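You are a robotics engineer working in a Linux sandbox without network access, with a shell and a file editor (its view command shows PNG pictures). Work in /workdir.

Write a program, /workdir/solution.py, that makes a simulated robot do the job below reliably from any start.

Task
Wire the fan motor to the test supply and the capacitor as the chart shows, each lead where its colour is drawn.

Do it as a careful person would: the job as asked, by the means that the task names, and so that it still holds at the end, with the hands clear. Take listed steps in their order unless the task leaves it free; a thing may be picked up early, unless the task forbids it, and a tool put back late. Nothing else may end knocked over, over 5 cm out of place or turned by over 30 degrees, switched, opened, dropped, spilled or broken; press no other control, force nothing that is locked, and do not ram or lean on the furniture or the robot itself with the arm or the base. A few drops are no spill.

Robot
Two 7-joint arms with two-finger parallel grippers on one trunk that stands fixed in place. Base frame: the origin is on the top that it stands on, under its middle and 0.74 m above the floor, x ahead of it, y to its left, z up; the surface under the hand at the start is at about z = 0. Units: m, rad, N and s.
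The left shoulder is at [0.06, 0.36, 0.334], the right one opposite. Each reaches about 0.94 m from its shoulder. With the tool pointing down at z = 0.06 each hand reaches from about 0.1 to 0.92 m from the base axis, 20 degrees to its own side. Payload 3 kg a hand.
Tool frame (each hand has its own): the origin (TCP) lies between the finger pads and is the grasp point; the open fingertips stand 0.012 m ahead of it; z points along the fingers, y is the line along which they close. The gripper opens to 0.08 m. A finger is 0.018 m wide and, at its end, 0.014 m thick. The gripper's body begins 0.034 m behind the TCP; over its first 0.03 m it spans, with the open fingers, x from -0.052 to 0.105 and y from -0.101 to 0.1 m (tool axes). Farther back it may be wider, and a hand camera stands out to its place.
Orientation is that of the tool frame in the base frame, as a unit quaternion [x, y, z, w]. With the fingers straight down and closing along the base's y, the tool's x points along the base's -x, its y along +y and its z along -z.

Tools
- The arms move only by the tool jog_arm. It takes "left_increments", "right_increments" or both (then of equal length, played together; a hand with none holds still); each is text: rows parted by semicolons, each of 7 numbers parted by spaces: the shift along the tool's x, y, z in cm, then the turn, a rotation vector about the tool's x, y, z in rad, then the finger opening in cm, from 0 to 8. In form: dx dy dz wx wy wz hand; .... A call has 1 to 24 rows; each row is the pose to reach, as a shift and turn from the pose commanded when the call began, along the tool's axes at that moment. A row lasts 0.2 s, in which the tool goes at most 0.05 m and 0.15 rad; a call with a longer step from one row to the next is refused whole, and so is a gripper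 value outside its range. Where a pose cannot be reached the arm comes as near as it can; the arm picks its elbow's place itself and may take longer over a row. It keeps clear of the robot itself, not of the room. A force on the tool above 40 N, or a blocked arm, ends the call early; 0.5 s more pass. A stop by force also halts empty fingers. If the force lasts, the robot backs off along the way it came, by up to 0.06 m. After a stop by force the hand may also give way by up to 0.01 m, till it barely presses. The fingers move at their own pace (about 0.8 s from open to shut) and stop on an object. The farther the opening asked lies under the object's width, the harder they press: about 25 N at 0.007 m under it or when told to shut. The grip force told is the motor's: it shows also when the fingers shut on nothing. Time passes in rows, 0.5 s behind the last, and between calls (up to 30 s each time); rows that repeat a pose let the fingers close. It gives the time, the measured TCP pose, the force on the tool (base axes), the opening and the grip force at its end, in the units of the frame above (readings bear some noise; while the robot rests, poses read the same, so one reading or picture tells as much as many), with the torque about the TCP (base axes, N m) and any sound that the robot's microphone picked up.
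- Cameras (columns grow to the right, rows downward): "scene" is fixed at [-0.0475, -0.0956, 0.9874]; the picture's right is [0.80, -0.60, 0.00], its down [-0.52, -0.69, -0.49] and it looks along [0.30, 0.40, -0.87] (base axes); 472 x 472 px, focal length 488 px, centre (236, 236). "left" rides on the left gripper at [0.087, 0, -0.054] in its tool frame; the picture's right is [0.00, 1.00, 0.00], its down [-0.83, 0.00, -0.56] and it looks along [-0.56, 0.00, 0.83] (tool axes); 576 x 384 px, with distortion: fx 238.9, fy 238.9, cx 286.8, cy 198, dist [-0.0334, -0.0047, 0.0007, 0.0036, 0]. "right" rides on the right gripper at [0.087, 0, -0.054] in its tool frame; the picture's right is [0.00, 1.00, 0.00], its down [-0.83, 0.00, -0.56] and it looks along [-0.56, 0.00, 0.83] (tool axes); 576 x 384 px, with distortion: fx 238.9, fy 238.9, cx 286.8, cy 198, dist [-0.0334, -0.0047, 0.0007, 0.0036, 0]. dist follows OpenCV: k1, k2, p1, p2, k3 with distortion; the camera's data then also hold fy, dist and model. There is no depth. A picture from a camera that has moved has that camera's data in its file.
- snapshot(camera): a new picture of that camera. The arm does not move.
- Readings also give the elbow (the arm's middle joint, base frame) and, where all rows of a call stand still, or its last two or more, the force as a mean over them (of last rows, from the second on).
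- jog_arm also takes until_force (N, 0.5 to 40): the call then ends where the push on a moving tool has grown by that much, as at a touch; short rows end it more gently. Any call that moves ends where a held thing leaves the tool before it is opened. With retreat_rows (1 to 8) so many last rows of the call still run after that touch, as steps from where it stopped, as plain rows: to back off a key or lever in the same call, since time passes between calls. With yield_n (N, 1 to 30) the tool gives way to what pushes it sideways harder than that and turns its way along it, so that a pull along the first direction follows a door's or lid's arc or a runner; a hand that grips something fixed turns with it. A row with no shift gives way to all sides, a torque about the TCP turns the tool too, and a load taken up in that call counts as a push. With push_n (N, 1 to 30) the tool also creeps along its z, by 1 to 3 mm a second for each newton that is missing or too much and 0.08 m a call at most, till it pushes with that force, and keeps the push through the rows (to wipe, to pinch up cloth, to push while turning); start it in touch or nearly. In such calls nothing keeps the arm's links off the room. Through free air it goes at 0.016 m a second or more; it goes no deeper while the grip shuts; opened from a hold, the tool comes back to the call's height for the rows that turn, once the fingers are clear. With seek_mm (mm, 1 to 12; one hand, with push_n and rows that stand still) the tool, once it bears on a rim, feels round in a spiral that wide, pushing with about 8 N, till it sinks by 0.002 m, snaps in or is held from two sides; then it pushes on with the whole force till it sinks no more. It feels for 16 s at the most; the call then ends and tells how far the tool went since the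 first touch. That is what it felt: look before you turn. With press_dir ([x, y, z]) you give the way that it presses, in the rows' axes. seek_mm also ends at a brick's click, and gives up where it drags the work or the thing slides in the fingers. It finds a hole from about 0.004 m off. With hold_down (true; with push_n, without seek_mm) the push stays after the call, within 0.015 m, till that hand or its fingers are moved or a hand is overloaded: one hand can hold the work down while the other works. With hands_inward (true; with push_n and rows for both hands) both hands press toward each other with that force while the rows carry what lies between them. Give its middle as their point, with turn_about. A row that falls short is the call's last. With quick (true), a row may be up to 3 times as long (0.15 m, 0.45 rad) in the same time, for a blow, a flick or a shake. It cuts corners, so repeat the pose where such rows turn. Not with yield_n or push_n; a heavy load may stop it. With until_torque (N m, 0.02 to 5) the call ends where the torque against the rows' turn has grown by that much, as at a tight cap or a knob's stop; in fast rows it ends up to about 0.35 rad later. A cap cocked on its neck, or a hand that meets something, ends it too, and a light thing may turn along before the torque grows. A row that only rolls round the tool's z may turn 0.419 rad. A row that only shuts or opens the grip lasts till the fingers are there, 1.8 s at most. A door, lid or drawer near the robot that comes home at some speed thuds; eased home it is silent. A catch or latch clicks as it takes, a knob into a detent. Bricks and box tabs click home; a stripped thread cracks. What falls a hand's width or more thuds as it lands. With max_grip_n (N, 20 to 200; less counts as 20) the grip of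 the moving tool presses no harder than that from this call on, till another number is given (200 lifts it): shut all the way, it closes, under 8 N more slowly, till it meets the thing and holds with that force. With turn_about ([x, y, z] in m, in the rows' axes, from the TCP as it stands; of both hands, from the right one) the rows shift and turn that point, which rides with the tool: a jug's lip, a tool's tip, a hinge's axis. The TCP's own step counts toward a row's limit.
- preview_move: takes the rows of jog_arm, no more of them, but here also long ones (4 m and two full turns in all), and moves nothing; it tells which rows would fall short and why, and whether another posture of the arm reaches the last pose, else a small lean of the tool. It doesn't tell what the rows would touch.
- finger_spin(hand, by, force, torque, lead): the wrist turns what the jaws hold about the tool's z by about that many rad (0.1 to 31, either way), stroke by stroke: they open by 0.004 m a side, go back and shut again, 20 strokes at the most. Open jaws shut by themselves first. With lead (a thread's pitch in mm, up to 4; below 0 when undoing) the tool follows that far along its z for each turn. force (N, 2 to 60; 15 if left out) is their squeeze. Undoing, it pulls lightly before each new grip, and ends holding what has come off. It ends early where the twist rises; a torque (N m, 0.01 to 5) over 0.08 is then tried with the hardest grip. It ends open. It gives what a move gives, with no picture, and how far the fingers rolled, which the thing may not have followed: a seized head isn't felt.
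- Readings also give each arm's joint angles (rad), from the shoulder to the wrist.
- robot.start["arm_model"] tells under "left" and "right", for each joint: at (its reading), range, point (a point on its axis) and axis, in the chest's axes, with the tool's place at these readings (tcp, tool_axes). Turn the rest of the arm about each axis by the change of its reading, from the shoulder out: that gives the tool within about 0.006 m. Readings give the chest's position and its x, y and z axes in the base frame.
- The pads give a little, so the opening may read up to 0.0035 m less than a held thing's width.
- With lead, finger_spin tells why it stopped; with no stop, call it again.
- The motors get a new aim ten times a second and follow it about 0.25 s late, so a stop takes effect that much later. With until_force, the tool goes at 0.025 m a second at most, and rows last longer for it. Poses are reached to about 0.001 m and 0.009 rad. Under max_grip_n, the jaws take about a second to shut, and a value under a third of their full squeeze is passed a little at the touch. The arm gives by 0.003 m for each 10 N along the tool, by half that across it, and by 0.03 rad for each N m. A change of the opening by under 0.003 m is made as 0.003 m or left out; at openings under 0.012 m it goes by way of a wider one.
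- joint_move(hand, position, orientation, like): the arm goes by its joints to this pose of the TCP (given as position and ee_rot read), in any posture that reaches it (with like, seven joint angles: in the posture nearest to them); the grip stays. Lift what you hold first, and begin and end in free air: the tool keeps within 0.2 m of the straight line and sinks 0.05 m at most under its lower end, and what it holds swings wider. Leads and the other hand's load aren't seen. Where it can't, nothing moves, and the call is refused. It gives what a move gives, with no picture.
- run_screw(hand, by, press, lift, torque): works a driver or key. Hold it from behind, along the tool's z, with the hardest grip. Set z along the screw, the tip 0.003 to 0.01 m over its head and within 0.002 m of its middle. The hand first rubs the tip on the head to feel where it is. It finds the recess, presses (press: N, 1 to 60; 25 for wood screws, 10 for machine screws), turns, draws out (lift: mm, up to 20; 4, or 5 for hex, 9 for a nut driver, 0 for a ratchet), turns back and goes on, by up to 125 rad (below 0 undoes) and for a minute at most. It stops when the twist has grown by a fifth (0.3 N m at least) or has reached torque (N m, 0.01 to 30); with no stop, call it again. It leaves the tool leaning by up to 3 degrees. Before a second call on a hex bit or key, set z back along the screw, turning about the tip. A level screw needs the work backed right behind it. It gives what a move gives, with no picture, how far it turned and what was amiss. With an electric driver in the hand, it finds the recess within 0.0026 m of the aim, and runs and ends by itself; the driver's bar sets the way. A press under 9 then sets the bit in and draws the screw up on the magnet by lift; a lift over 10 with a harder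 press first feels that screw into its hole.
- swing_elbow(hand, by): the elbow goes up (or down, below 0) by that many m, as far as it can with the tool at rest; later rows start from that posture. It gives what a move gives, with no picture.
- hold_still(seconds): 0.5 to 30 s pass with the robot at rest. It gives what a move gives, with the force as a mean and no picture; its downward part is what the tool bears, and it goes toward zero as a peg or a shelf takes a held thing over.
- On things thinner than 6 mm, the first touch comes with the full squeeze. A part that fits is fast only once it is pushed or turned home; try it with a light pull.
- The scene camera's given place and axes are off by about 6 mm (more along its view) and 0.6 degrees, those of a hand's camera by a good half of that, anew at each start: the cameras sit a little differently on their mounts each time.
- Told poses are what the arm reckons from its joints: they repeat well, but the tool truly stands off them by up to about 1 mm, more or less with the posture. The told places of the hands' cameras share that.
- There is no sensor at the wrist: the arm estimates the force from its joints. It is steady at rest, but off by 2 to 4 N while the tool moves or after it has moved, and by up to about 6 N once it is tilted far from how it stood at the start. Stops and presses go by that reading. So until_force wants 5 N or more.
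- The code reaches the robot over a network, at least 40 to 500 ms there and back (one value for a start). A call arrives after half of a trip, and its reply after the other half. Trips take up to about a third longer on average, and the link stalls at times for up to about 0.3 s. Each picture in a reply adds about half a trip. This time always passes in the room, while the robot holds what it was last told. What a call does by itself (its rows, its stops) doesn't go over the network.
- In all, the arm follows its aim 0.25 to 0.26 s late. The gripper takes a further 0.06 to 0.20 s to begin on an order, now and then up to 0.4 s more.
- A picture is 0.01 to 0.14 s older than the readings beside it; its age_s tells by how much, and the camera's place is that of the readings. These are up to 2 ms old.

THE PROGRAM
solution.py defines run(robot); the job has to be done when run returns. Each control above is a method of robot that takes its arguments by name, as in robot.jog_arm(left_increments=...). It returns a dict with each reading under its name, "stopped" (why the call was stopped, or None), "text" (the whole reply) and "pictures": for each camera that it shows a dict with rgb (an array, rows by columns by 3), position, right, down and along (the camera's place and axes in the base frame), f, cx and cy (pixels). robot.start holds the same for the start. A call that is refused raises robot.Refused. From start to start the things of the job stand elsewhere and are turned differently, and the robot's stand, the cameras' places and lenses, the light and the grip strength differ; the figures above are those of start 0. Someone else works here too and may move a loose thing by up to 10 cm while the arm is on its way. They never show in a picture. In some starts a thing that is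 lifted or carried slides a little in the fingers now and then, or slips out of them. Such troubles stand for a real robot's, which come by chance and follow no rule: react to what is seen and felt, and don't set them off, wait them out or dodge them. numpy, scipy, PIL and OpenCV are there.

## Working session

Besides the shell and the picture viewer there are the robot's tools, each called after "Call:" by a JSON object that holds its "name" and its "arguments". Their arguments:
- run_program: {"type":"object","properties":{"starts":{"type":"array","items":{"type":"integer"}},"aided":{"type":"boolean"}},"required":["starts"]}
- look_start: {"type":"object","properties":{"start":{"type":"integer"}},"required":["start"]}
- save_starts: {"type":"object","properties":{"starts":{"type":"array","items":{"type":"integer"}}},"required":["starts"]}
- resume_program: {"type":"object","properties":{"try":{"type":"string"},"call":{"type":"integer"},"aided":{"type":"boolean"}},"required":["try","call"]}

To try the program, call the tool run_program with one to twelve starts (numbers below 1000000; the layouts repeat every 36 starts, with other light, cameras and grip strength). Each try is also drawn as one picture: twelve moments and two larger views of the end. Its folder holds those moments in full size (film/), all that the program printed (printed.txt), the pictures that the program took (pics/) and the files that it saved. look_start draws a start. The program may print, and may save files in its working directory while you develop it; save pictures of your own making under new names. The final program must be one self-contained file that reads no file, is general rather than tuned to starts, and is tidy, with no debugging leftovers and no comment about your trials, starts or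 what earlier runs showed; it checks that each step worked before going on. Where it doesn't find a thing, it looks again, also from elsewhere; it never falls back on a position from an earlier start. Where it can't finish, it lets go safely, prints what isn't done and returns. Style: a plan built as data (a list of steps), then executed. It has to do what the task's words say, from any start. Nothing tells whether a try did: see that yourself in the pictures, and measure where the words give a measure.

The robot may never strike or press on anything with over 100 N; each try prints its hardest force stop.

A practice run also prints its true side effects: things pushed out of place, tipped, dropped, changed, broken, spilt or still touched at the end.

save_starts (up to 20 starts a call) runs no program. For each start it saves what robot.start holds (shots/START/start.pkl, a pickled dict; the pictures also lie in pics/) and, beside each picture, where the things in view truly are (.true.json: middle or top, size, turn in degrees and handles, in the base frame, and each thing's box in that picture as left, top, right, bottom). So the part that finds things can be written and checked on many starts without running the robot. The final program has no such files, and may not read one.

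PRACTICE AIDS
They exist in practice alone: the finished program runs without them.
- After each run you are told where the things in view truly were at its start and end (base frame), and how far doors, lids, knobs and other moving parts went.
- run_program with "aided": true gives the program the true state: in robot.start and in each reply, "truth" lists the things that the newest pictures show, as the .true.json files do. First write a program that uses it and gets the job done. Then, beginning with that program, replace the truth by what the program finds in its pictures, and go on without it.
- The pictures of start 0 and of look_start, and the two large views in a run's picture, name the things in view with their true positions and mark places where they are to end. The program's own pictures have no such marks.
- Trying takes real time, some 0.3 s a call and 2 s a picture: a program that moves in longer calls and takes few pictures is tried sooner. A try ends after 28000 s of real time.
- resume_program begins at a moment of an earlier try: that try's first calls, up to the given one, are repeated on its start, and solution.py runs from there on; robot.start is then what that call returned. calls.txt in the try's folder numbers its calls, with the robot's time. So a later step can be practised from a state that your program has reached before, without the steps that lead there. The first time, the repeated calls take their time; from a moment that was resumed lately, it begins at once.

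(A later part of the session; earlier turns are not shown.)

```bash
cd /workdir; cat src/task.py; cat src/bench.py
```

```text
# ---------------------------------------------------------------- the job

class Job:
    def __init__(self, robot):
        self.body = Body(robot)
        self.bench = Bench(self.body)
        self.planner = Planner(self.body, self.bench)
        self.held = None
        self.offset = np.zeros(3)

    def aim(self, way):
        """Looks at what is to be taken from close by; gives the pose that takes it."""
        bench, hold, (colour, spot, _, _) = self.bench, way.hold, way.plug
        view = bench.picture(way.hand)
        bench.note(way.hand, view)
        if hold.site:
            expected = np.r_[place(spot, np.array([hold.site]))[0, :2], spot[2] + hold.site[2]]
            found, sure = fit_cable(view, colour_maps(view)[colour], expected)
        else:
            expected = spot
            found, sure = fit_plug(view, colour_maps(view), colour, middle_of(spot)[:2], spot[2] + np.arange(-3, 4) * 0.12, 0.014)
            bench.set_clutter(min(bench.plugs(colour), key=lambda seen: norm(seen.spot[:2] - found[:2]), default=None))
        print("DBG aim", ((found - expected) * [1000, 1000, 57]).round(1), round(sure, 2))
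        if sure < 0.45:
            bench.loose = [plug for plug in bench.loose if plug is not way.plug]
            raise Trouble(f"the {colour} lead is not where it was")
        (position, axes), spin = way.poses[1], turn(2, found[2] - expected[2])
        return lying(found)[0] + spin @ (position - lying(expected)[0]), spin @ axes

    def take(self, route):
        """Takes a plug or its cable off the bench."""
        body, bench, way = self.body, self.bench, route.take
        hand, colour = way.hand, way.plug.colour
        bench.set_clutter()
        body.go(hand, route.path[0])
        body.grip(hand, way.opening)
        pose = self.aim(way)
        above = shifted(pose, 0.35 * (way.poses[0][0] - way.poses[1][0]))
        own, room = body.tool_clearance([above, pose], way.opening)
        if min(own.min(), room.min()) < -0.002:
            raise Trouble(f"there is no room to take the {colour} lead")
        bench.taken += 1
        if body.glide(hand, above):
            body.glide(hand, pose, step=0.005, until_force=12)
        self.offset = (body.pose(hand)[0] - pose[0]) @ pose[1]
        if norm(self.offset) > 0.0045:
            print("DBG down", (self.offset * 1000).round(1), body.state[hand + "_ft_force"], body.state["stopped"])
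            body.glide(hand, way.poses[0], until_force=30)
            raise Trouble(f"the fingers did not get down to the {colour} lead")
        body.grip(hand, 0)
        self.held = route
        DEBUG(self, "grip")
        self.check_grip()

    def holding(self):
        way = self.held.take
        width = self.body.width(way.hand)
        return 0.001 < width < 0.007 if way.hold.site else 0.0105 < width < 0.0145

    def check_grip(self):
        if not self.holding():
            print("DBG width", self.body.width(self.held.take.hand))
            raise Trouble(f"the fingers do not hold the {self.held.take.plug.colour} lead")

    def carry(self, path):
        self.body.sweep(self.held.take.hand, path, 18)
        self.check_grip()

    def release(self, away):
        hand = self.held.take.hand
        self.body.grip(hand, AJAR)
        self.held = None
        self.body.glide(hand, away, until_force=25)

    def lay(self, way):
        """Lays what is held on the bench, and looks how it came to lie."""
        if self.body.glide(way.hand, between(*way.poses, 0.7)):
            self.body.glide(way.hand, between(*way.poses, 0.98), step=0.005, until_force=8)
        self.bench.loose = [way.plug if plug is self.held.take.plug else plug for plug in self.bench.loose]
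        self.release(way.poses[0])
        self.bench.note(way.hand, self.bench.picture(way.hand))

    def push_in(self, socket, way):
        body, hand = self.body, way.hand
        gate, before, home = (shifted(pose, pose[1] @ self.offset) for pose in way.poses)
        if not (body.glide(hand, before, step=0.005, until_force=12) or body.glide(hand, before, until_force=12)):
            print("DBG before", ((body.pose(hand)[0] - before[0]) * 1000).round(1), body.state["text"][-300:])
            body.glide(hand, gate, until_force=25)
            raise Trouble(f"the hand did not get before {socket}")
        DEBUG(self, "before")
        reply = body.jog(hand, [body.pose(hand)] * 3, push_n=30, seek_mm=4, press_dir=(EX @ body.pose(hand)[1]).tolist())
        print("DBG push", socket, ((body.pose(hand)[0] - home[0]) * 1000).round(1), "snap" in reply["text"], (reply["stopped"] or "")[28:90])
        if "snap" not in reply["text"]:
            body.glide(hand, before, gate, step=0.005, until_force=35)
            raise Trouble(f"the plug did not snap into {socket}")
        self.release(shifted(body.pose(hand), gate[0] - before[0] - 0.008 * EX))
        self.bench.seated.add(socket)

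    def let_go(self):
        """Lays what the hand still holds back where it came from, or else on what is under it."""
        body, (way, _, path, _) = self.body, self.held
        try:
            self.check_grip()
            passed = norm(body.arms[way.hand].pose(path)[0] - body.pose(way.hand)[0]).argmin()
            self.carry(path[max(passed, 1):0:-1])
            self.lay(way)
        except Trouble:
            pose = body.pose(way.hand)
            if self.holding():
                body.glide(way.hand, shifted(pose, (0.02 - pose[0][2]) * EZ), step=0.005, until_force=8)
            self.release(shifted(pose, max(0.075 - pose[0][2], 0) * EZ))

    def plug_in(self, socket):
        """Seats a plug of the charted colour; one that lies awkwardly is first moved into the open."""
        bench, planner = self.bench, self.planner
        planner.failures = []
        for _ in range(12):
            at_stake = []
            try:
                plugs = bench.search(bench.chart[socket])
                puts = planner.ways_to_socket(socket)
                route = planner.route_to_socket(plugs, socket, puts)
                if not route and puts:
                    takes = sorted((way for plug in plugs for way in planner.ways_to_move(plug)), key=lambda way: way.costs.min())
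                    route = planner.route_to_stage(takes, puts)
                if not route:
                    print("no way", socket, len(puts), [(plug.spot.round(3).tolist(), len(plug.cable)) for plug in plugs])
                    break
                at_stake = route.take.poses[-1:]
                self.take(route)
                at_stake = route.put.poses[-1:]
                self.carry(route.path[1:])
                if route.put.plug is None:
                    return self.push_in(socket, route.put)
                self.lay(route.put)
            except Trouble as why:
                print(why)
                planner.failures += at_stake
                if self.held:
                    self.let_go()
        print(f"no plug is in {socket}")


def run(robot):
    job = Job(robot)
    job.bench.survey()
    job.bench.read_chart()
    DEBUG(job, "survey")
    for socket in ("FEED", "LINK", "OUT", "START", "NEUTRAL", "COMMON", "LIVE", "MAIN"):
        job.plug_in(socket)
    for hand in HANDS:
        job.body.park(hand)
    DEBUG(job, "end")


# ---------------------------------------------------------------- looking round

CAMERA = np.array([0.087, 0, -0.054])
CAMERA_DROP = np.radians(56)  # how far the camera looks down when the fingers point straight down
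# Where the panels and the chart may stand, until they are found.
PANEL_AREA = [Box((0.2, 0.12, 0), (0.45, 0.76, 0.135)),
              Box((0, 0.17, -0.07), (0.3, 0.71, 0), (0.36, 0, 0.14), turn(1, -np.radians(68))),
              Box((-2, 0.98, 0), (2, 2, 2)), Box((0.15, -0.9, 0), (0.9, -0.08, 0.15)), Box((0.35, -0.9, 0), (0.9, -0.05, 0.27))]
# Places from which to look for the sockets, and where to aim.
SOCKET_VIEWS = (((0.05, 0.68, 0.18), (0.25, 0.58, 0.04)), ((0.06, 0.6, 0.15), (0.25, 0.53, 0.04)),
                ((0.11, 0.13, 0.2), (0.25, 0.25, 0.04)), ((0.08, 0.16, 0.16), (0.25, 0.27, 0.04)),
                ((0.02, 0.72, 0.14), (0.25, 0.64, 0.04)), ((0.1, 0.08, 0.15), (0.25, 0.22, 0.04)),
                ((0.03, 0.57, 0.2), (0.25, 0.5, 0.04)))
SPOTS = grid(np.arange(-0.08, 0.6, 0.025), np.arange(-0.14, 1.0, 0.025), [HALF])
TETHER = 0.3  # how far apart the boots of a lead's plugs may be taken

# A loose plug: its spot (x, y, yaw), spots along its cable, and how often a lead had been taken when it was seen.
Plug = namedtuple("Plug", "colour spot cable seen")


def camera_pose(eye, yaw, drop, roll=0.0):
    """The tool's pose that puts its camera at the eye, looking along yaw and down by drop."""
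    axes = turn(2, yaw) @ turn(1, drop) @ turn(0, roll) @ turn(1, -CAMERA_DROP) @ DOWN
    return eye - axes @ CAMERA, axes


def poses_to_see(eye, target):
    """Tool poses that show the target from about the eye, the truest first."""
    outward = np.sign(eye[1] - 0.36)
    poses = []
    for shift in ((0, 0, 0), (0, 0, 0.02), (0, 0.02 * outward, 0), (0, 0.03 * outward, 0.03), (-0.03, 0.03 * outward, 0.05)):
        place_of_eye = np.add(eye, shift)
        x, y, z = unit(target - place_of_eye)
        poses += [camera_pose(place_of_eye, np.arctan2(y, x), np.arcsin(-z) + tip, roll)
                  for tip in (0, 0.2, -0.2) for roll in (0, 0.3, -0.3)]
    return poses


def in_sight(pose, points):
    """How well a hand's camera shows points on the bench, from 0 to 1, if nothing stands between."""
    eye = pose[0] + pose[1] @ CAMERA
    ahead, side, up = ((points - eye) @ pose[1] @ DOWN @ turn(1, CAMERA_DROP)).T
    framed = (np.abs(side) < 1.05 * ahead) & (up > -0.68 * ahead) & (up < 0.25 * ahead)
    return framed * ramp(norm(points - eye), 0.5, 0.2) * ramp(unit(eye - points)[:, 2], 0.55, 0.9)


def lying(spot):
    """The frame of a plug on the bench: at the front of its body, x along the pin."""
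    return np.r_[spot[:2], HALF], turn(2, spot[2])


class Bench:
    """What is known of the bench, and the ways to find out more."""

    def __init__(self, body):
        self.body = body
        self.mounts = {hand: np.zeros(6) for hand in HANDS}
        self.views = [(hand, View(body.state["pictures"][hand])) for hand in HANDS]
        self.sightings = []
        self.panels = None
        self.chart = None
        self.loose = []
        self.taken = 0
        self.seated = set()
        self.outlooks = []
        body.furniture = PANEL_AREA

    def mouth(self, socket):
        return socket_places(self.panels)[list(NAMES).index(socket)]

    def anchor(self, colour):
        """The boot of the plug of this colour that is already seated, if there is one."""
        return next((self.mouth(s) - (BODY + BOOT) * EX for s in self.seated if self.chart[s] == colour), None)

    def plugs(self, colour):
        return [plug for plug in self.loose if plug.colour == colour]

    def due(self, colour):
        """How many plugs of a colour must still lie loose."""
        return 2 - sum(self.chart[socket] == colour for socket in self.seated)

    def set_clutter(self, target=None):
        """Counts all plugs but the target as obstacles."""
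        self.body.clutter = (
            [Box((-BODY - BOOT - 0.01, -0.008, -0.012), (0, 0.008, 0.008), self.mouth(socket)) for socket in self.seated]
            + [Box((-BODY - BOOT / 2, -HALF, -HALF), (0, HALF, HALF), *lying(plug.spot)) for plug in self.loose if plug is not target])

    def picture(self, hand):
        return View(self.body.robot.snapshot(camera=hand)["pictures"][hand], self.mounts[hand])

    def look(self, hand, poses):
        """A picture from the first of the poses that the hand can get to, or None."""
        body = self.body
        body.park(other(hand))
        own, room = body.tool_clearance(poses, body.width(hand))
        for i in np.flatnonzero((own > 0.014) & (room > 0.012))[:40]:
            q = body.postures(hand, poses[i])
            if len(q):
                try:
                    body.go(hand, q[(body.effort(hand, q) + body.strain(hand, q)).argmin()])
                    return self.picture(hand)
                except Trouble as why:
                    print(why)
        return None

    def survey(self):
        """Finds the sockets, and with their help how the cameras sit on the hands."""
        body, rings, pads = self.body, np.zeros((0, 3)), []
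        for hand in HANDS:
            body.grip(hand, 0.03)
        body.park("right")
        pads += self.pads("right", self.picture("right"))
        for count, (eye, target) in enumerate(SOCKET_VIEWS, 1):
            view = self.look("left", poses_to_see(eye, target))
            if view is None:
                continue
            self.views.append(("left", view))
            pads += self.pads("left", view)
            rings = np.vstack([rings] + [ring[0] for ring in find_rings(view, (0.15, 0.08), (0.36, 0.8))])
            if count < 4 or len(rings) < 4:
                continue
            panels = match_panels(rings)[0]
            for _ in range(3):
                sockets = [(hand, view, *seen) for hand, view in self.views[2:] for seen in sight_sockets(view, panels)]
                panels, mounts = adjust(sockets + pads, panels)
            if np.bincount([PANEL[seen[2]] for seen in sockets], minlength=3).min() >= 3:
                self.panels, self.mounts, body.furniture = panels, mounts, furniture(panels)
                for hand, view in self.views:
                    view.correct(mounts[hand])
                return
        raise Trouble("the sockets were not found")

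    def pads(self, hand, view):
        return [(hand, view, *seen) for seen in sight_pads(view, *self.body.pose(hand), self.body.width(hand))]

    def read_chart(self):
        origin, axes = easel_frame(self.panels)
        dots = origin + 0.18 * axes[:, 0]
        for shift in ((-0.24, 0, 0.08), (-0.2, -0.05, 0.14), (-0.2, 0.05, 0.14), (-0.26, -0.08, 0.0)):
            view = self.look("left", poses_to_see(dots + shift, dots + 0.04 * EZ))
            self.chart = view and read_chart(view, self.panels)
            if self.chart:
                return
        raise Trouble("the chart could not be read")

    def hidden(self, hand, view, points):
        """Which points lie behind furniture, seated plugs or the robot."""
        body = self.body
        balls = np.vstack([body.arms[hand].balls(body.joints(hand), body.width(hand))[0], body.resting[other(hand)]])
        radii = np.tile(RADII + 0.003 * FINGER, 2)
        keep = norm(balls - view.position) > radii + 0.025
        offsets, rays = balls[keep] - view.position, unit(points - view.position)
        along = np.clip(rays @ offsets.T, 0, norm(points - view.position)[:, None])
        behind = (norm(offsets - along[..., None] * rays[:, None]) < radii[keep]).any(1)
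        seated = [Box((-BODY - BOOT, -HALF, -HALF), (0, HALF, HALF), self.mouth(socket)) for socket in self.seated]
        return behind | np.any([box.hides(view.position, points) for box in body.furniture + POLE_BASE + [POLE] + seated], 0)

    def note(self, hand, view, least=0.6):
        """Takes note of the loose plugs in a picture; tells how well it shows each spot of the bench."""
        def hidden(points):
            return self.hidden(hand, view, points) | (norm(points - view.position) > 0.5)

        def shown(points):
            return in_sight(self.body.pose(hand), points) * ~hidden(points)

        maps, loose = colour_maps(view), []
        for colour in filter(self.due, COLOURS):
            known = self.plugs(colour)
            for spot, _ in find_plugs(view, maps, colour, hidden, least)[:self.due(colour)]:
                cable = trace_cable(view, maps[colour], spot)
                for same in [plug for plug in known if norm(middle_of(plug.spot) - middle_of(spot)) < 0.02]:
                    known = [plug for plug in known if plug is not same]
                    if same.seen == self.taken and len(same.cable) > len(cable) + 2:
                        cable = same.cable
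                loose.append(Plug(colour, spot, cable, self.taken))
            known = [plug for plug in known if shown(middle_of(plug.spot)[None])[0] < 0.2]
            loose += known[:self.due(colour) - sum(plug.colour == colour for plug in loose)]
        self.loose = loose
        self.set_clutter()
        return shown(SPOTS)

    def list_outlooks(self):
        """Poses from which the left hand can look down on the bench, with what each of them shows."""
        foot = self.body.arms["left"].shoulder * [1, 1, 0]
        screens = self.body.furniture + POLE_BASE + [POLE, Box((-0.07, -0.07, 0), (0.07, 0.07, 0.4), foot)]
        for eye in grid(np.arange(0.02, 0.5, 0.09), np.arange(0, 0.95, 0.09), (0.2, 0.3)):
            clear = ~np.any([box.hides(eye, SPOTS) for box in screens], 0)
            poses = [camera_pose(eye, yaw, drop) for yaw in np.arange(8) * PI / 4 for drop in (1.15, 1.55)]
            own, room = self.body.tool_clearance(poses, 0.03)
            self.outlooks += [(pose, in_sight(pose, SPOTS) * clear) for pose, free in zip(poses, (own > 0.03) & (room > 0.02)) if free]

    def search(self, colour):
        """The loose plugs of a colour as they lie now. Looks where they most likely are, from a new place each time."""
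        def fresh():
            return [plug for plug in self.plugs(colour) if plug.seen == self.taken]

        if not self.outlooks:
            self.list_outlooks()
        anchor = self.anchor(colour)
        ends = [self.mouth(socket) * [1, 1.5, 1] - 0.22 * EY for socket in NAMES[PANEL != 1] if self.chart[socket] == colour]
        hints = np.array([plug.spot[:2] for plug in self.plugs(colour)] + [end[:2] for end in ends])
        weight = 0.03 + np.exp(-gaps(SPOTS[:, :2], hints) ** 2 / 0.02).sum(1)
        if anchor is not None:
            weight *= norm(SPOTS - anchor) < TETHER + 0.1
        outlooks = self.outlooks
        for count in range(10):
            if len(fresh()) >= (self.due(colour) if count < 2 else 1):
                break
            outlooks = sorted(outlooks, key=lambda outlook: -outlook[1] @ weight)
            view = self.look("left", [pose for pose, _ in outlooks])
            if view is None:
                break
            outlooks = [outlook for outlook in outlooks if norm(outlook[0][0] + outlook[0][1] @ CAMERA - view.position) > 0.04]
            weight = weight * (1 - 0.9 * ramp(self.note("left", view, 0.6 if count < 3 else 0.48), 0, 0.4))
        if not fresh():
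            raise Trouble(f"no loose {colour} plug was found")
        return fresh()
```

```bash
cd /workdir; cat my/debug.py; cat my/lg.sh; cat solution.py; ls runs | tail -30; ls runs/022_start8 | head -50; grep -n "" runs/022_start8/log.txt | cut -c1-260 | sed -n '1,400p' | grep -v "DBG   route" | tail -n +150 | head -80
```

```text
import json,builtins
_log=open('log.txt','w')
def LOG(*a): builtins.print(*a,file=_log,flush=True)
def print(*a,**k):
    LOG(*a)
    if not str(a[0]).startswith('DBG'): builtins.print(*a,**k)
def DEBUG(job,tag):
    b=job.body; be=job.bench
    if tag=='survey':
        LOG('panels',be.panels.round(4).tolist(),'mounts',{h:(m*1000).round(1).tolist() for h,m in be.mounts.items()},'t',b.state['time_s'],''.join(c[0] for c in be.chart.values()))
        json.dump({'panels':be.panels.tolist(),'mounts':{h:m.tolist() for h,m in be.mounts.items()}},open('cal.json','w'))
    if tag in('grip','before') and 'truth' in b.robot.start:
        hand,colour,hold=job.held.take.hand,job.held.take.plug.colour,job.held.take.hold
        r=b.robot.snapshot(camera=hand); p,a=b.pose(hand); p0,a0=grasp((np.zeros(3),np.eye(3)),hold); F=a@a0.T; o=p-F@p0
        T=[t for t in r['truth'] if t['name']==colour+' plug']
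        if T:
            t=min(T,key=lambda t:norm(np.array(t['centre'])-p))
            LOG('  ',tag,'inhand',((np.array(t['centre'])-o)@F*1000+[12,0,0]).round(1),'tilt',t.get('tilt'),'w',b.width(hand),'t',b.state['time_s'])
        else: LOG('  ',tag,'no truth')
    if tag=='end': LOG('end',b.state['time_s'],sorted(be.seated))
import pickle
_pic=Bench.picture; _count=[0]
def _picture(self,hand):
    r=self.body.robot.snapshot(camera=hand); _count[0]+=1
    if self.panels is not None:
        pickle.dump(dict(hand=hand,pic=r['pictures'][hand],truth=r.get('truth'),state={k:v for k,v in self.body.state.items() if k not in('pictures','truth')},seated=set(self.seated),loose=[tuple(p) for p in self.loose],taken=self.taken,mounts=self.mounts,panels=self.panels,resting=self.body.resting),open(f'snap{_count[0]:02d}.pkl','wb'))
    return View(r['pictures'][hand],self.mounts[hand])
Bench.picture=_picture
_note=Bench.note
def _n(self,hand,view,least=0.6):
    o=_note(self,hand,view,least); LOG('DBG note',_count[0],' '.join(f'{p.colour[:3]}({p.spot[0]:.3f},{p.spot[1]:.3f},{np.degrees(wrap(p.spot[2])):.0f}){len(p.cable)}' for p in self.loose if p.seen==self.taken)); return o
Bench.note=_n
_take=Job.take
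def _t(self,route):
    w=route.take; h=w.hold; p=route.put.plug; f=lambda s:f'({s[0]:.3f},{s[1]:.3f},{np.degrees(wrap(s[2])):.0f})'
    LOG(f"GO {w.plug.colour}{f(w.plug.spot)} {w.hand[0]}{h.flip}/{np.degrees(h.pitch):.0f}",'cable%.0f'%(100*np.hypot(*h.site[:2])) if h.site else 'skew' if w.opening==WIDE else '','->',f(p.spot) if p else 'socket',f"cost {route.cost:.1f} t {self.body.state['time_s']:.0f} snap {_count[0]}")
    return _take(self,route)
Job.take=_t
#!/bin/bash
# compact log
for d in /workdir/runs/$1*; do echo "== $d"; grep -v "DBG   route\|DBG sweep\|DBG refused\|DBG note\|swing off\|inhand\|DBG aim\|^panels" $d/log.txt | sed 's/DBG //;s/\(True\|False\) .*/\1/' | cut -c1-${2:-150}; done
for f in ('src/core','src/motion','src/vision','src/leads','src/panels','src/bench','src/plan','src/task','my/debug'): exec(compile(open(f'/workdir/{f}.py').read(),f,'exec'))
007_start1
007_start10
007_start11
007_start2
007_start3
007_start4
007_start5
007_start6
007_start7
007_start8
007_start9
008_start5
009_start5
010_start5
011_start5
012_start5
013_start5
014_start3
015_start16
015_start5
016_start16
017_start16
018_start16
019_start5
020_start0
020_start13
021_start0
022_start19
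022_start5
022_start8
cal.json
calls.txt
film.png
log.txt
printed.txt
snap06.pkl
snap07.pkl
snap08.pkl
snap09.pkl
snap10.pkl
snap11.pkl
snap12.pkl
snap13.pkl
snap14.pkl
snap15.pkl
snap16.pkl
snap17.pkl
snap18.pkl
snap19.pkl
solution.py
162:DBG swing off left [ 0.03 -0.01 -0.01  0.13 -0.13 -0.1  -0.48]
163:the left arm was stopped: stopped (left hand): the force on the tool passed its limit at 49 N (the readings are from after the stop); the commanded pose is now the measured one
164:DBG swing off left [-0.01 -0.57 -0.12  1.07 -0.02 -0.91 -0.87]
165:the left arm was stopped: stopped (left hand): the force on the tool passed its limit at 40 N (the readings are from after the stop); the commanded pose is now the measured one
166:the left arm was stopped: stopped (left hand): the force on the tool passed its limit at 50 N (the readings are from after the stop); the commanded pose is now the measured one
167:DBG swing off left [ 0.13 -0.04 -0.08  0.11 -0.42 -0.04 -0.41]
168:the left arm was stopped: stopped (left hand): the force on the tool passed its limit at 48 N (the readings are from after the stop); the commanded pose is now the measured one
169:the left arm was stopped: stopped (left hand): the force on the tool passed its limit at 46 N (the readings are from after the stop); the commanded pose is now the measured one
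170:DBG swing off left [ 0.1  -0.1   0.15  0.52 -0.74 -0.71 -1.32]
171:the left arm was stopped: stopped (left hand): the force on the tool passed its limit at 52 N (the readings are from after the stop); the commanded pose is now the measured one
172:DBG swing off left [ 0.46  0.1  -0.45  0.31 -0.21 -0.42 -0.88]
173:the left arm was stopped: stopped (left hand): the force on the tool passed its limit at 53 N (the readings are from after the stop); the commanded pose is now the measured one
174:DBG swing off left [-0.03 -0.45 -0.13  1.09 -0.08 -1.   -0.32]
175:the left arm was stopped: stopped (left hand): the force on the tool passed its limit at 63 N (the readings are from after the stop); the commanded pose is now the measured one
176:DBG swing off left [ 0.   -0.2  -0.02  0.38 -0.02 -0.29 -0.13]
177:the left arm was stopped: stopped (left hand): the force on the tool passed its limit at 40 N (the readings are from after the stop); the commanded pose is now the measured one
178:DBG swing off left [-0.3  -0.28  0.29  0.53 -0.3  -0.23 -0.1 ]
179:the left arm was stopped: stopped (left hand): the force on the tool passed its limit at 61 N (the readings are from after the stop); the commanded pose is now the measured one
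180:DBG swing off left [-0.    0.09 -0.01  0.02 -0.03 -0.03  0.39]
181:the left arm was stopped: stopped (left hand): the force on the tool passed its limit at 51 N (the readings are from after the stop); the commanded pose is now the measured one
182:the left arm was stopped: stopped (left hand): the force on the tool passed its limit at 55 N (the readings are from after the stop); the commanded pose is now the measured one
183:DBG swing off left [-0.12  0.12  0.11  0.01 -0.12  0.03  0.8 ]
184:the left arm was stopped: stopped (left hand): the force on the tool passed its limit at 49 N (the readings are from after the stop); the commanded pose is now the measured one
185:DBG swing off left [ 0.2  -0.01 -0.29  0.06  0.44  0.07 -0.09]
186:the left arm was stopped: stopped (left hand): the force on the tool passed its limit at 62 N (the readings are from after the stop); the commanded pose is now the measured one
187:DBG swing off left [ 0.06 -0.05 -0.09  0.18 -0.2  -0.07 -0.7 ]
188:the left arm was stopped: stopped (left hand): the force on the tool passed its limit at 53 N (the readings are from after the stop); the commanded pose is now the measured one
189:DBG swing off left [ 0.01 -0.04  0.03  0.21 -0.32 -0.05 -0.8 ]
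190:the left arm was stopped: stopped (left hand): the force on the tool passed its limit at 58 N (the readings are from after the stop); the commanded pose is now the measured one
191:the left arm was stopped: stopped (left hand): the force on the tool passed its limit at 53 N (the readings are from after the stop); the commanded pose is now the measured one
192:DBG swing off left [ 0.59  0.26 -0.54 -0.06  0.72  0.34  1.06]
193:the left arm was stopped: stopped (left hand): the force on the tool passed its limit at 62 N (the readings are from after the stop); the commanded pose is now the measured one
194:DBG swing off left [-0.14  0.12  0.3   0.14 -1.18 -0.19 -1.36]
195:the left arm was stopped: stopped (left hand): the force on the tool passed its limit at 50 N (the readings are from after the stop); the commanded pose is now the measured one
196:the left arm was stopped: stopped (left hand): the force on the tool passed its limit at 140 N (the readings are from after the stop); the commanded pose is now the measured one
197:DBG swing off left [ 0.2   0.21 -0.32  0.1  -0.2  -0.03  1.09]
198:the left arm was stopped: stopped (left hand): the force on the tool passed its limit at 58 N (the readings are from after the stop); the commanded pose is now the measured one
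199:DBG swing off left [-0.25 -0.28  0.25  0.77 -0.29 -0.73 -0.21]
200:the left arm was stopped: stopped (left hand): the force on the tool passed its limit at 48 N (the readings are from after the stop); the commanded pose is now the measured one
201:DBG swing off left [-0.2   0.13  0.17 -0.03 -0.77  0.3  -0.8 ]
202:the left arm was stopped: stopped (left hand): the force on the tool passed its limit at 48 N (the readings are from after the stop); the commanded pose is now the measured one
203:DBG swing off left [-0.74  0.36  1.04 -0.14  1.63  0.82  1.21]
204:the left arm was stopped: stopped (left hand): the force on the tool passed its limit at 49 N (the readings are from after the stop); the commanded pose is now the measured one
205:DBG swing off left [-0.22  0.02  0.22  0.08 -0.51  0.13 -0.92]
206:the left arm was stopped: stopped (left hand): the force on the tool passed its limit at 47 N (the readings are from after the stop); the commanded pose is now the measured one
207:DBG swing off left [ 0.25  0.06 -0.35  0.33 -0.37 -0.35 -0.12]
208:the left arm was stopped: stopped (left hand): the force on the tool passed its limit at 47 N (the readings are from after the stop); the commanded pose is now the measured one
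209:DBG swing off left [ 0.15 -0.03 -0.25  0.43 -0.44 -0.31 -0.75]
210:the left arm was stopped: stopped (left hand): the force on the tool passed its limit at 49 N (the readings are from after the stop); the commanded pose is now the measured one
211:DBG swing off left [ 1.04  0.19 -1.    0.13 -0.36  0.09  2.19]
212:the left arm was stopped: stopped (left hand): the force on the tool passed its limit at 51 N (the readings are from after the stop); the commanded pose is now the measured one
213:the left arm was stopped: stopped (left hand): the force on the tool passed its limit at 56 N (the readings are from after the stop); the commanded pose is now the measured one
214:the left arm was stopped: stopped (left hand): the force on the tool passed its limit at 57 N (the readings are from after the stop); the commanded pose is now the measured one
215:no loose red plug was found
216:the left arm was stopped: stopped (left hand): the force on the tool passed its limit at 50 N (the readings are from after the stop); the commanded pose is now the measured one
217:DBG swing off left [ 0.07 -0.06 -0.    0.2  -0.32 -0.17 -0.53]
218:the left arm was stopped: stopped (left hand): the force on the tool passed its limit at 55 N (the readings are from after the stop); the commanded pose is now the measured one
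219:DBG swing off left [ 0.16  0.01 -0.16  0.05  0.    0.06  0.52]
220:the left arm was stopped: stopped (left hand): the force on the tool passed its limit at 52 N (the readings are from after the stop); the commanded pose is now the measured one
221:the left arm was stopped: stopped (left hand): the force on the tool passed its limit at 129 N (the readings are from after the stop); the commanded pose is now the measured one
222:DBG swing off left [ 0.02 -0.01 -0.02  0.12 -0.12 -0.1  -0.49]
223:the left arm was stopped: stopped (left hand): the force on the tool passed its limit at 75 N (the readings are from after the stop); the commanded pose is now the measured one
224:DBG swing off left [-0.18 -0.29  0.11  0.54 -0.1  -0.46 -0.38]
225:the left arm was stopped: stopped (left hand): the force on the tool passed its limit at 50 N (the readings are from after the stop); the commanded pose is now the measured one
226:DBG swing off left [-0.04  0.37 -0.05 -0.18  0.42  0.12  0.48]
227:the left arm was stopped: stopped (left hand): the force on the tool passed its limit at 51 N (the readings are from after the stop); the commanded pose is now the measured one
228:DBG swing off left [ 0.1  -0.02 -0.06  0.08 -0.36 -0.05 -0.34]
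229:the left arm was stopped: stopped (left hand): the force on the tool passed its limit at 46 N (the readings are from after the stop); the commanded pose is now the measured one
230:DBG swing off left [-0.03  0.05 -0.06  0.08  0.02 -0.    0.54]
231:the left arm was stopped: stopped (left hand): the force on the tool passed its limit at 48 N (the readings are from after the stop); the commanded pose is now the measured one
232:DBG swing off left [ 0.43 -0.13 -0.22  0.53 -0.65 -0.67 -1.28]
233:the left arm was stopped: stopped (left hand): the force on the tool passed its limit at 50 N (the readings are from after the stop); the commanded pose is now the measured one
234:DBG swing off left [ 0.3   0.08 -0.3   0.33 -0.24 -0.43 -0.78]
235:the left arm was stopped: stopped (left hand): the force on the tool passed its limit at 52 N (the readings are from after the stop); the commanded pose is now the measured one
236:DBG swing off left [-0.2  -0.46  0.02  1.1  -0.11 -0.99 -0.23]
237:the left arm was stopped: stopped (left hand): the force on the tool passed its limit at 54 N (the readings are from after the stop); the commanded pose is now the measured one
238:DBG swing off left [-0.08 -0.19  0.05  0.38 -0.03 -0.32 -0.09]
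239:the left arm was stopped: stopped (left hand): the force on the tool passed its limit at 50 N (the readings are from after the stop); the commanded pose is now the measured one
240:DBG swing off left [ 0.2  -0.26 -0.26  0.53  0.06 -0.22 -0.27]
241:the left arm was stopped: stopped (left hand): the force on the tool passed its limit at 40 N (the readings are from after the stop); the commanded pose is now the measured one
```

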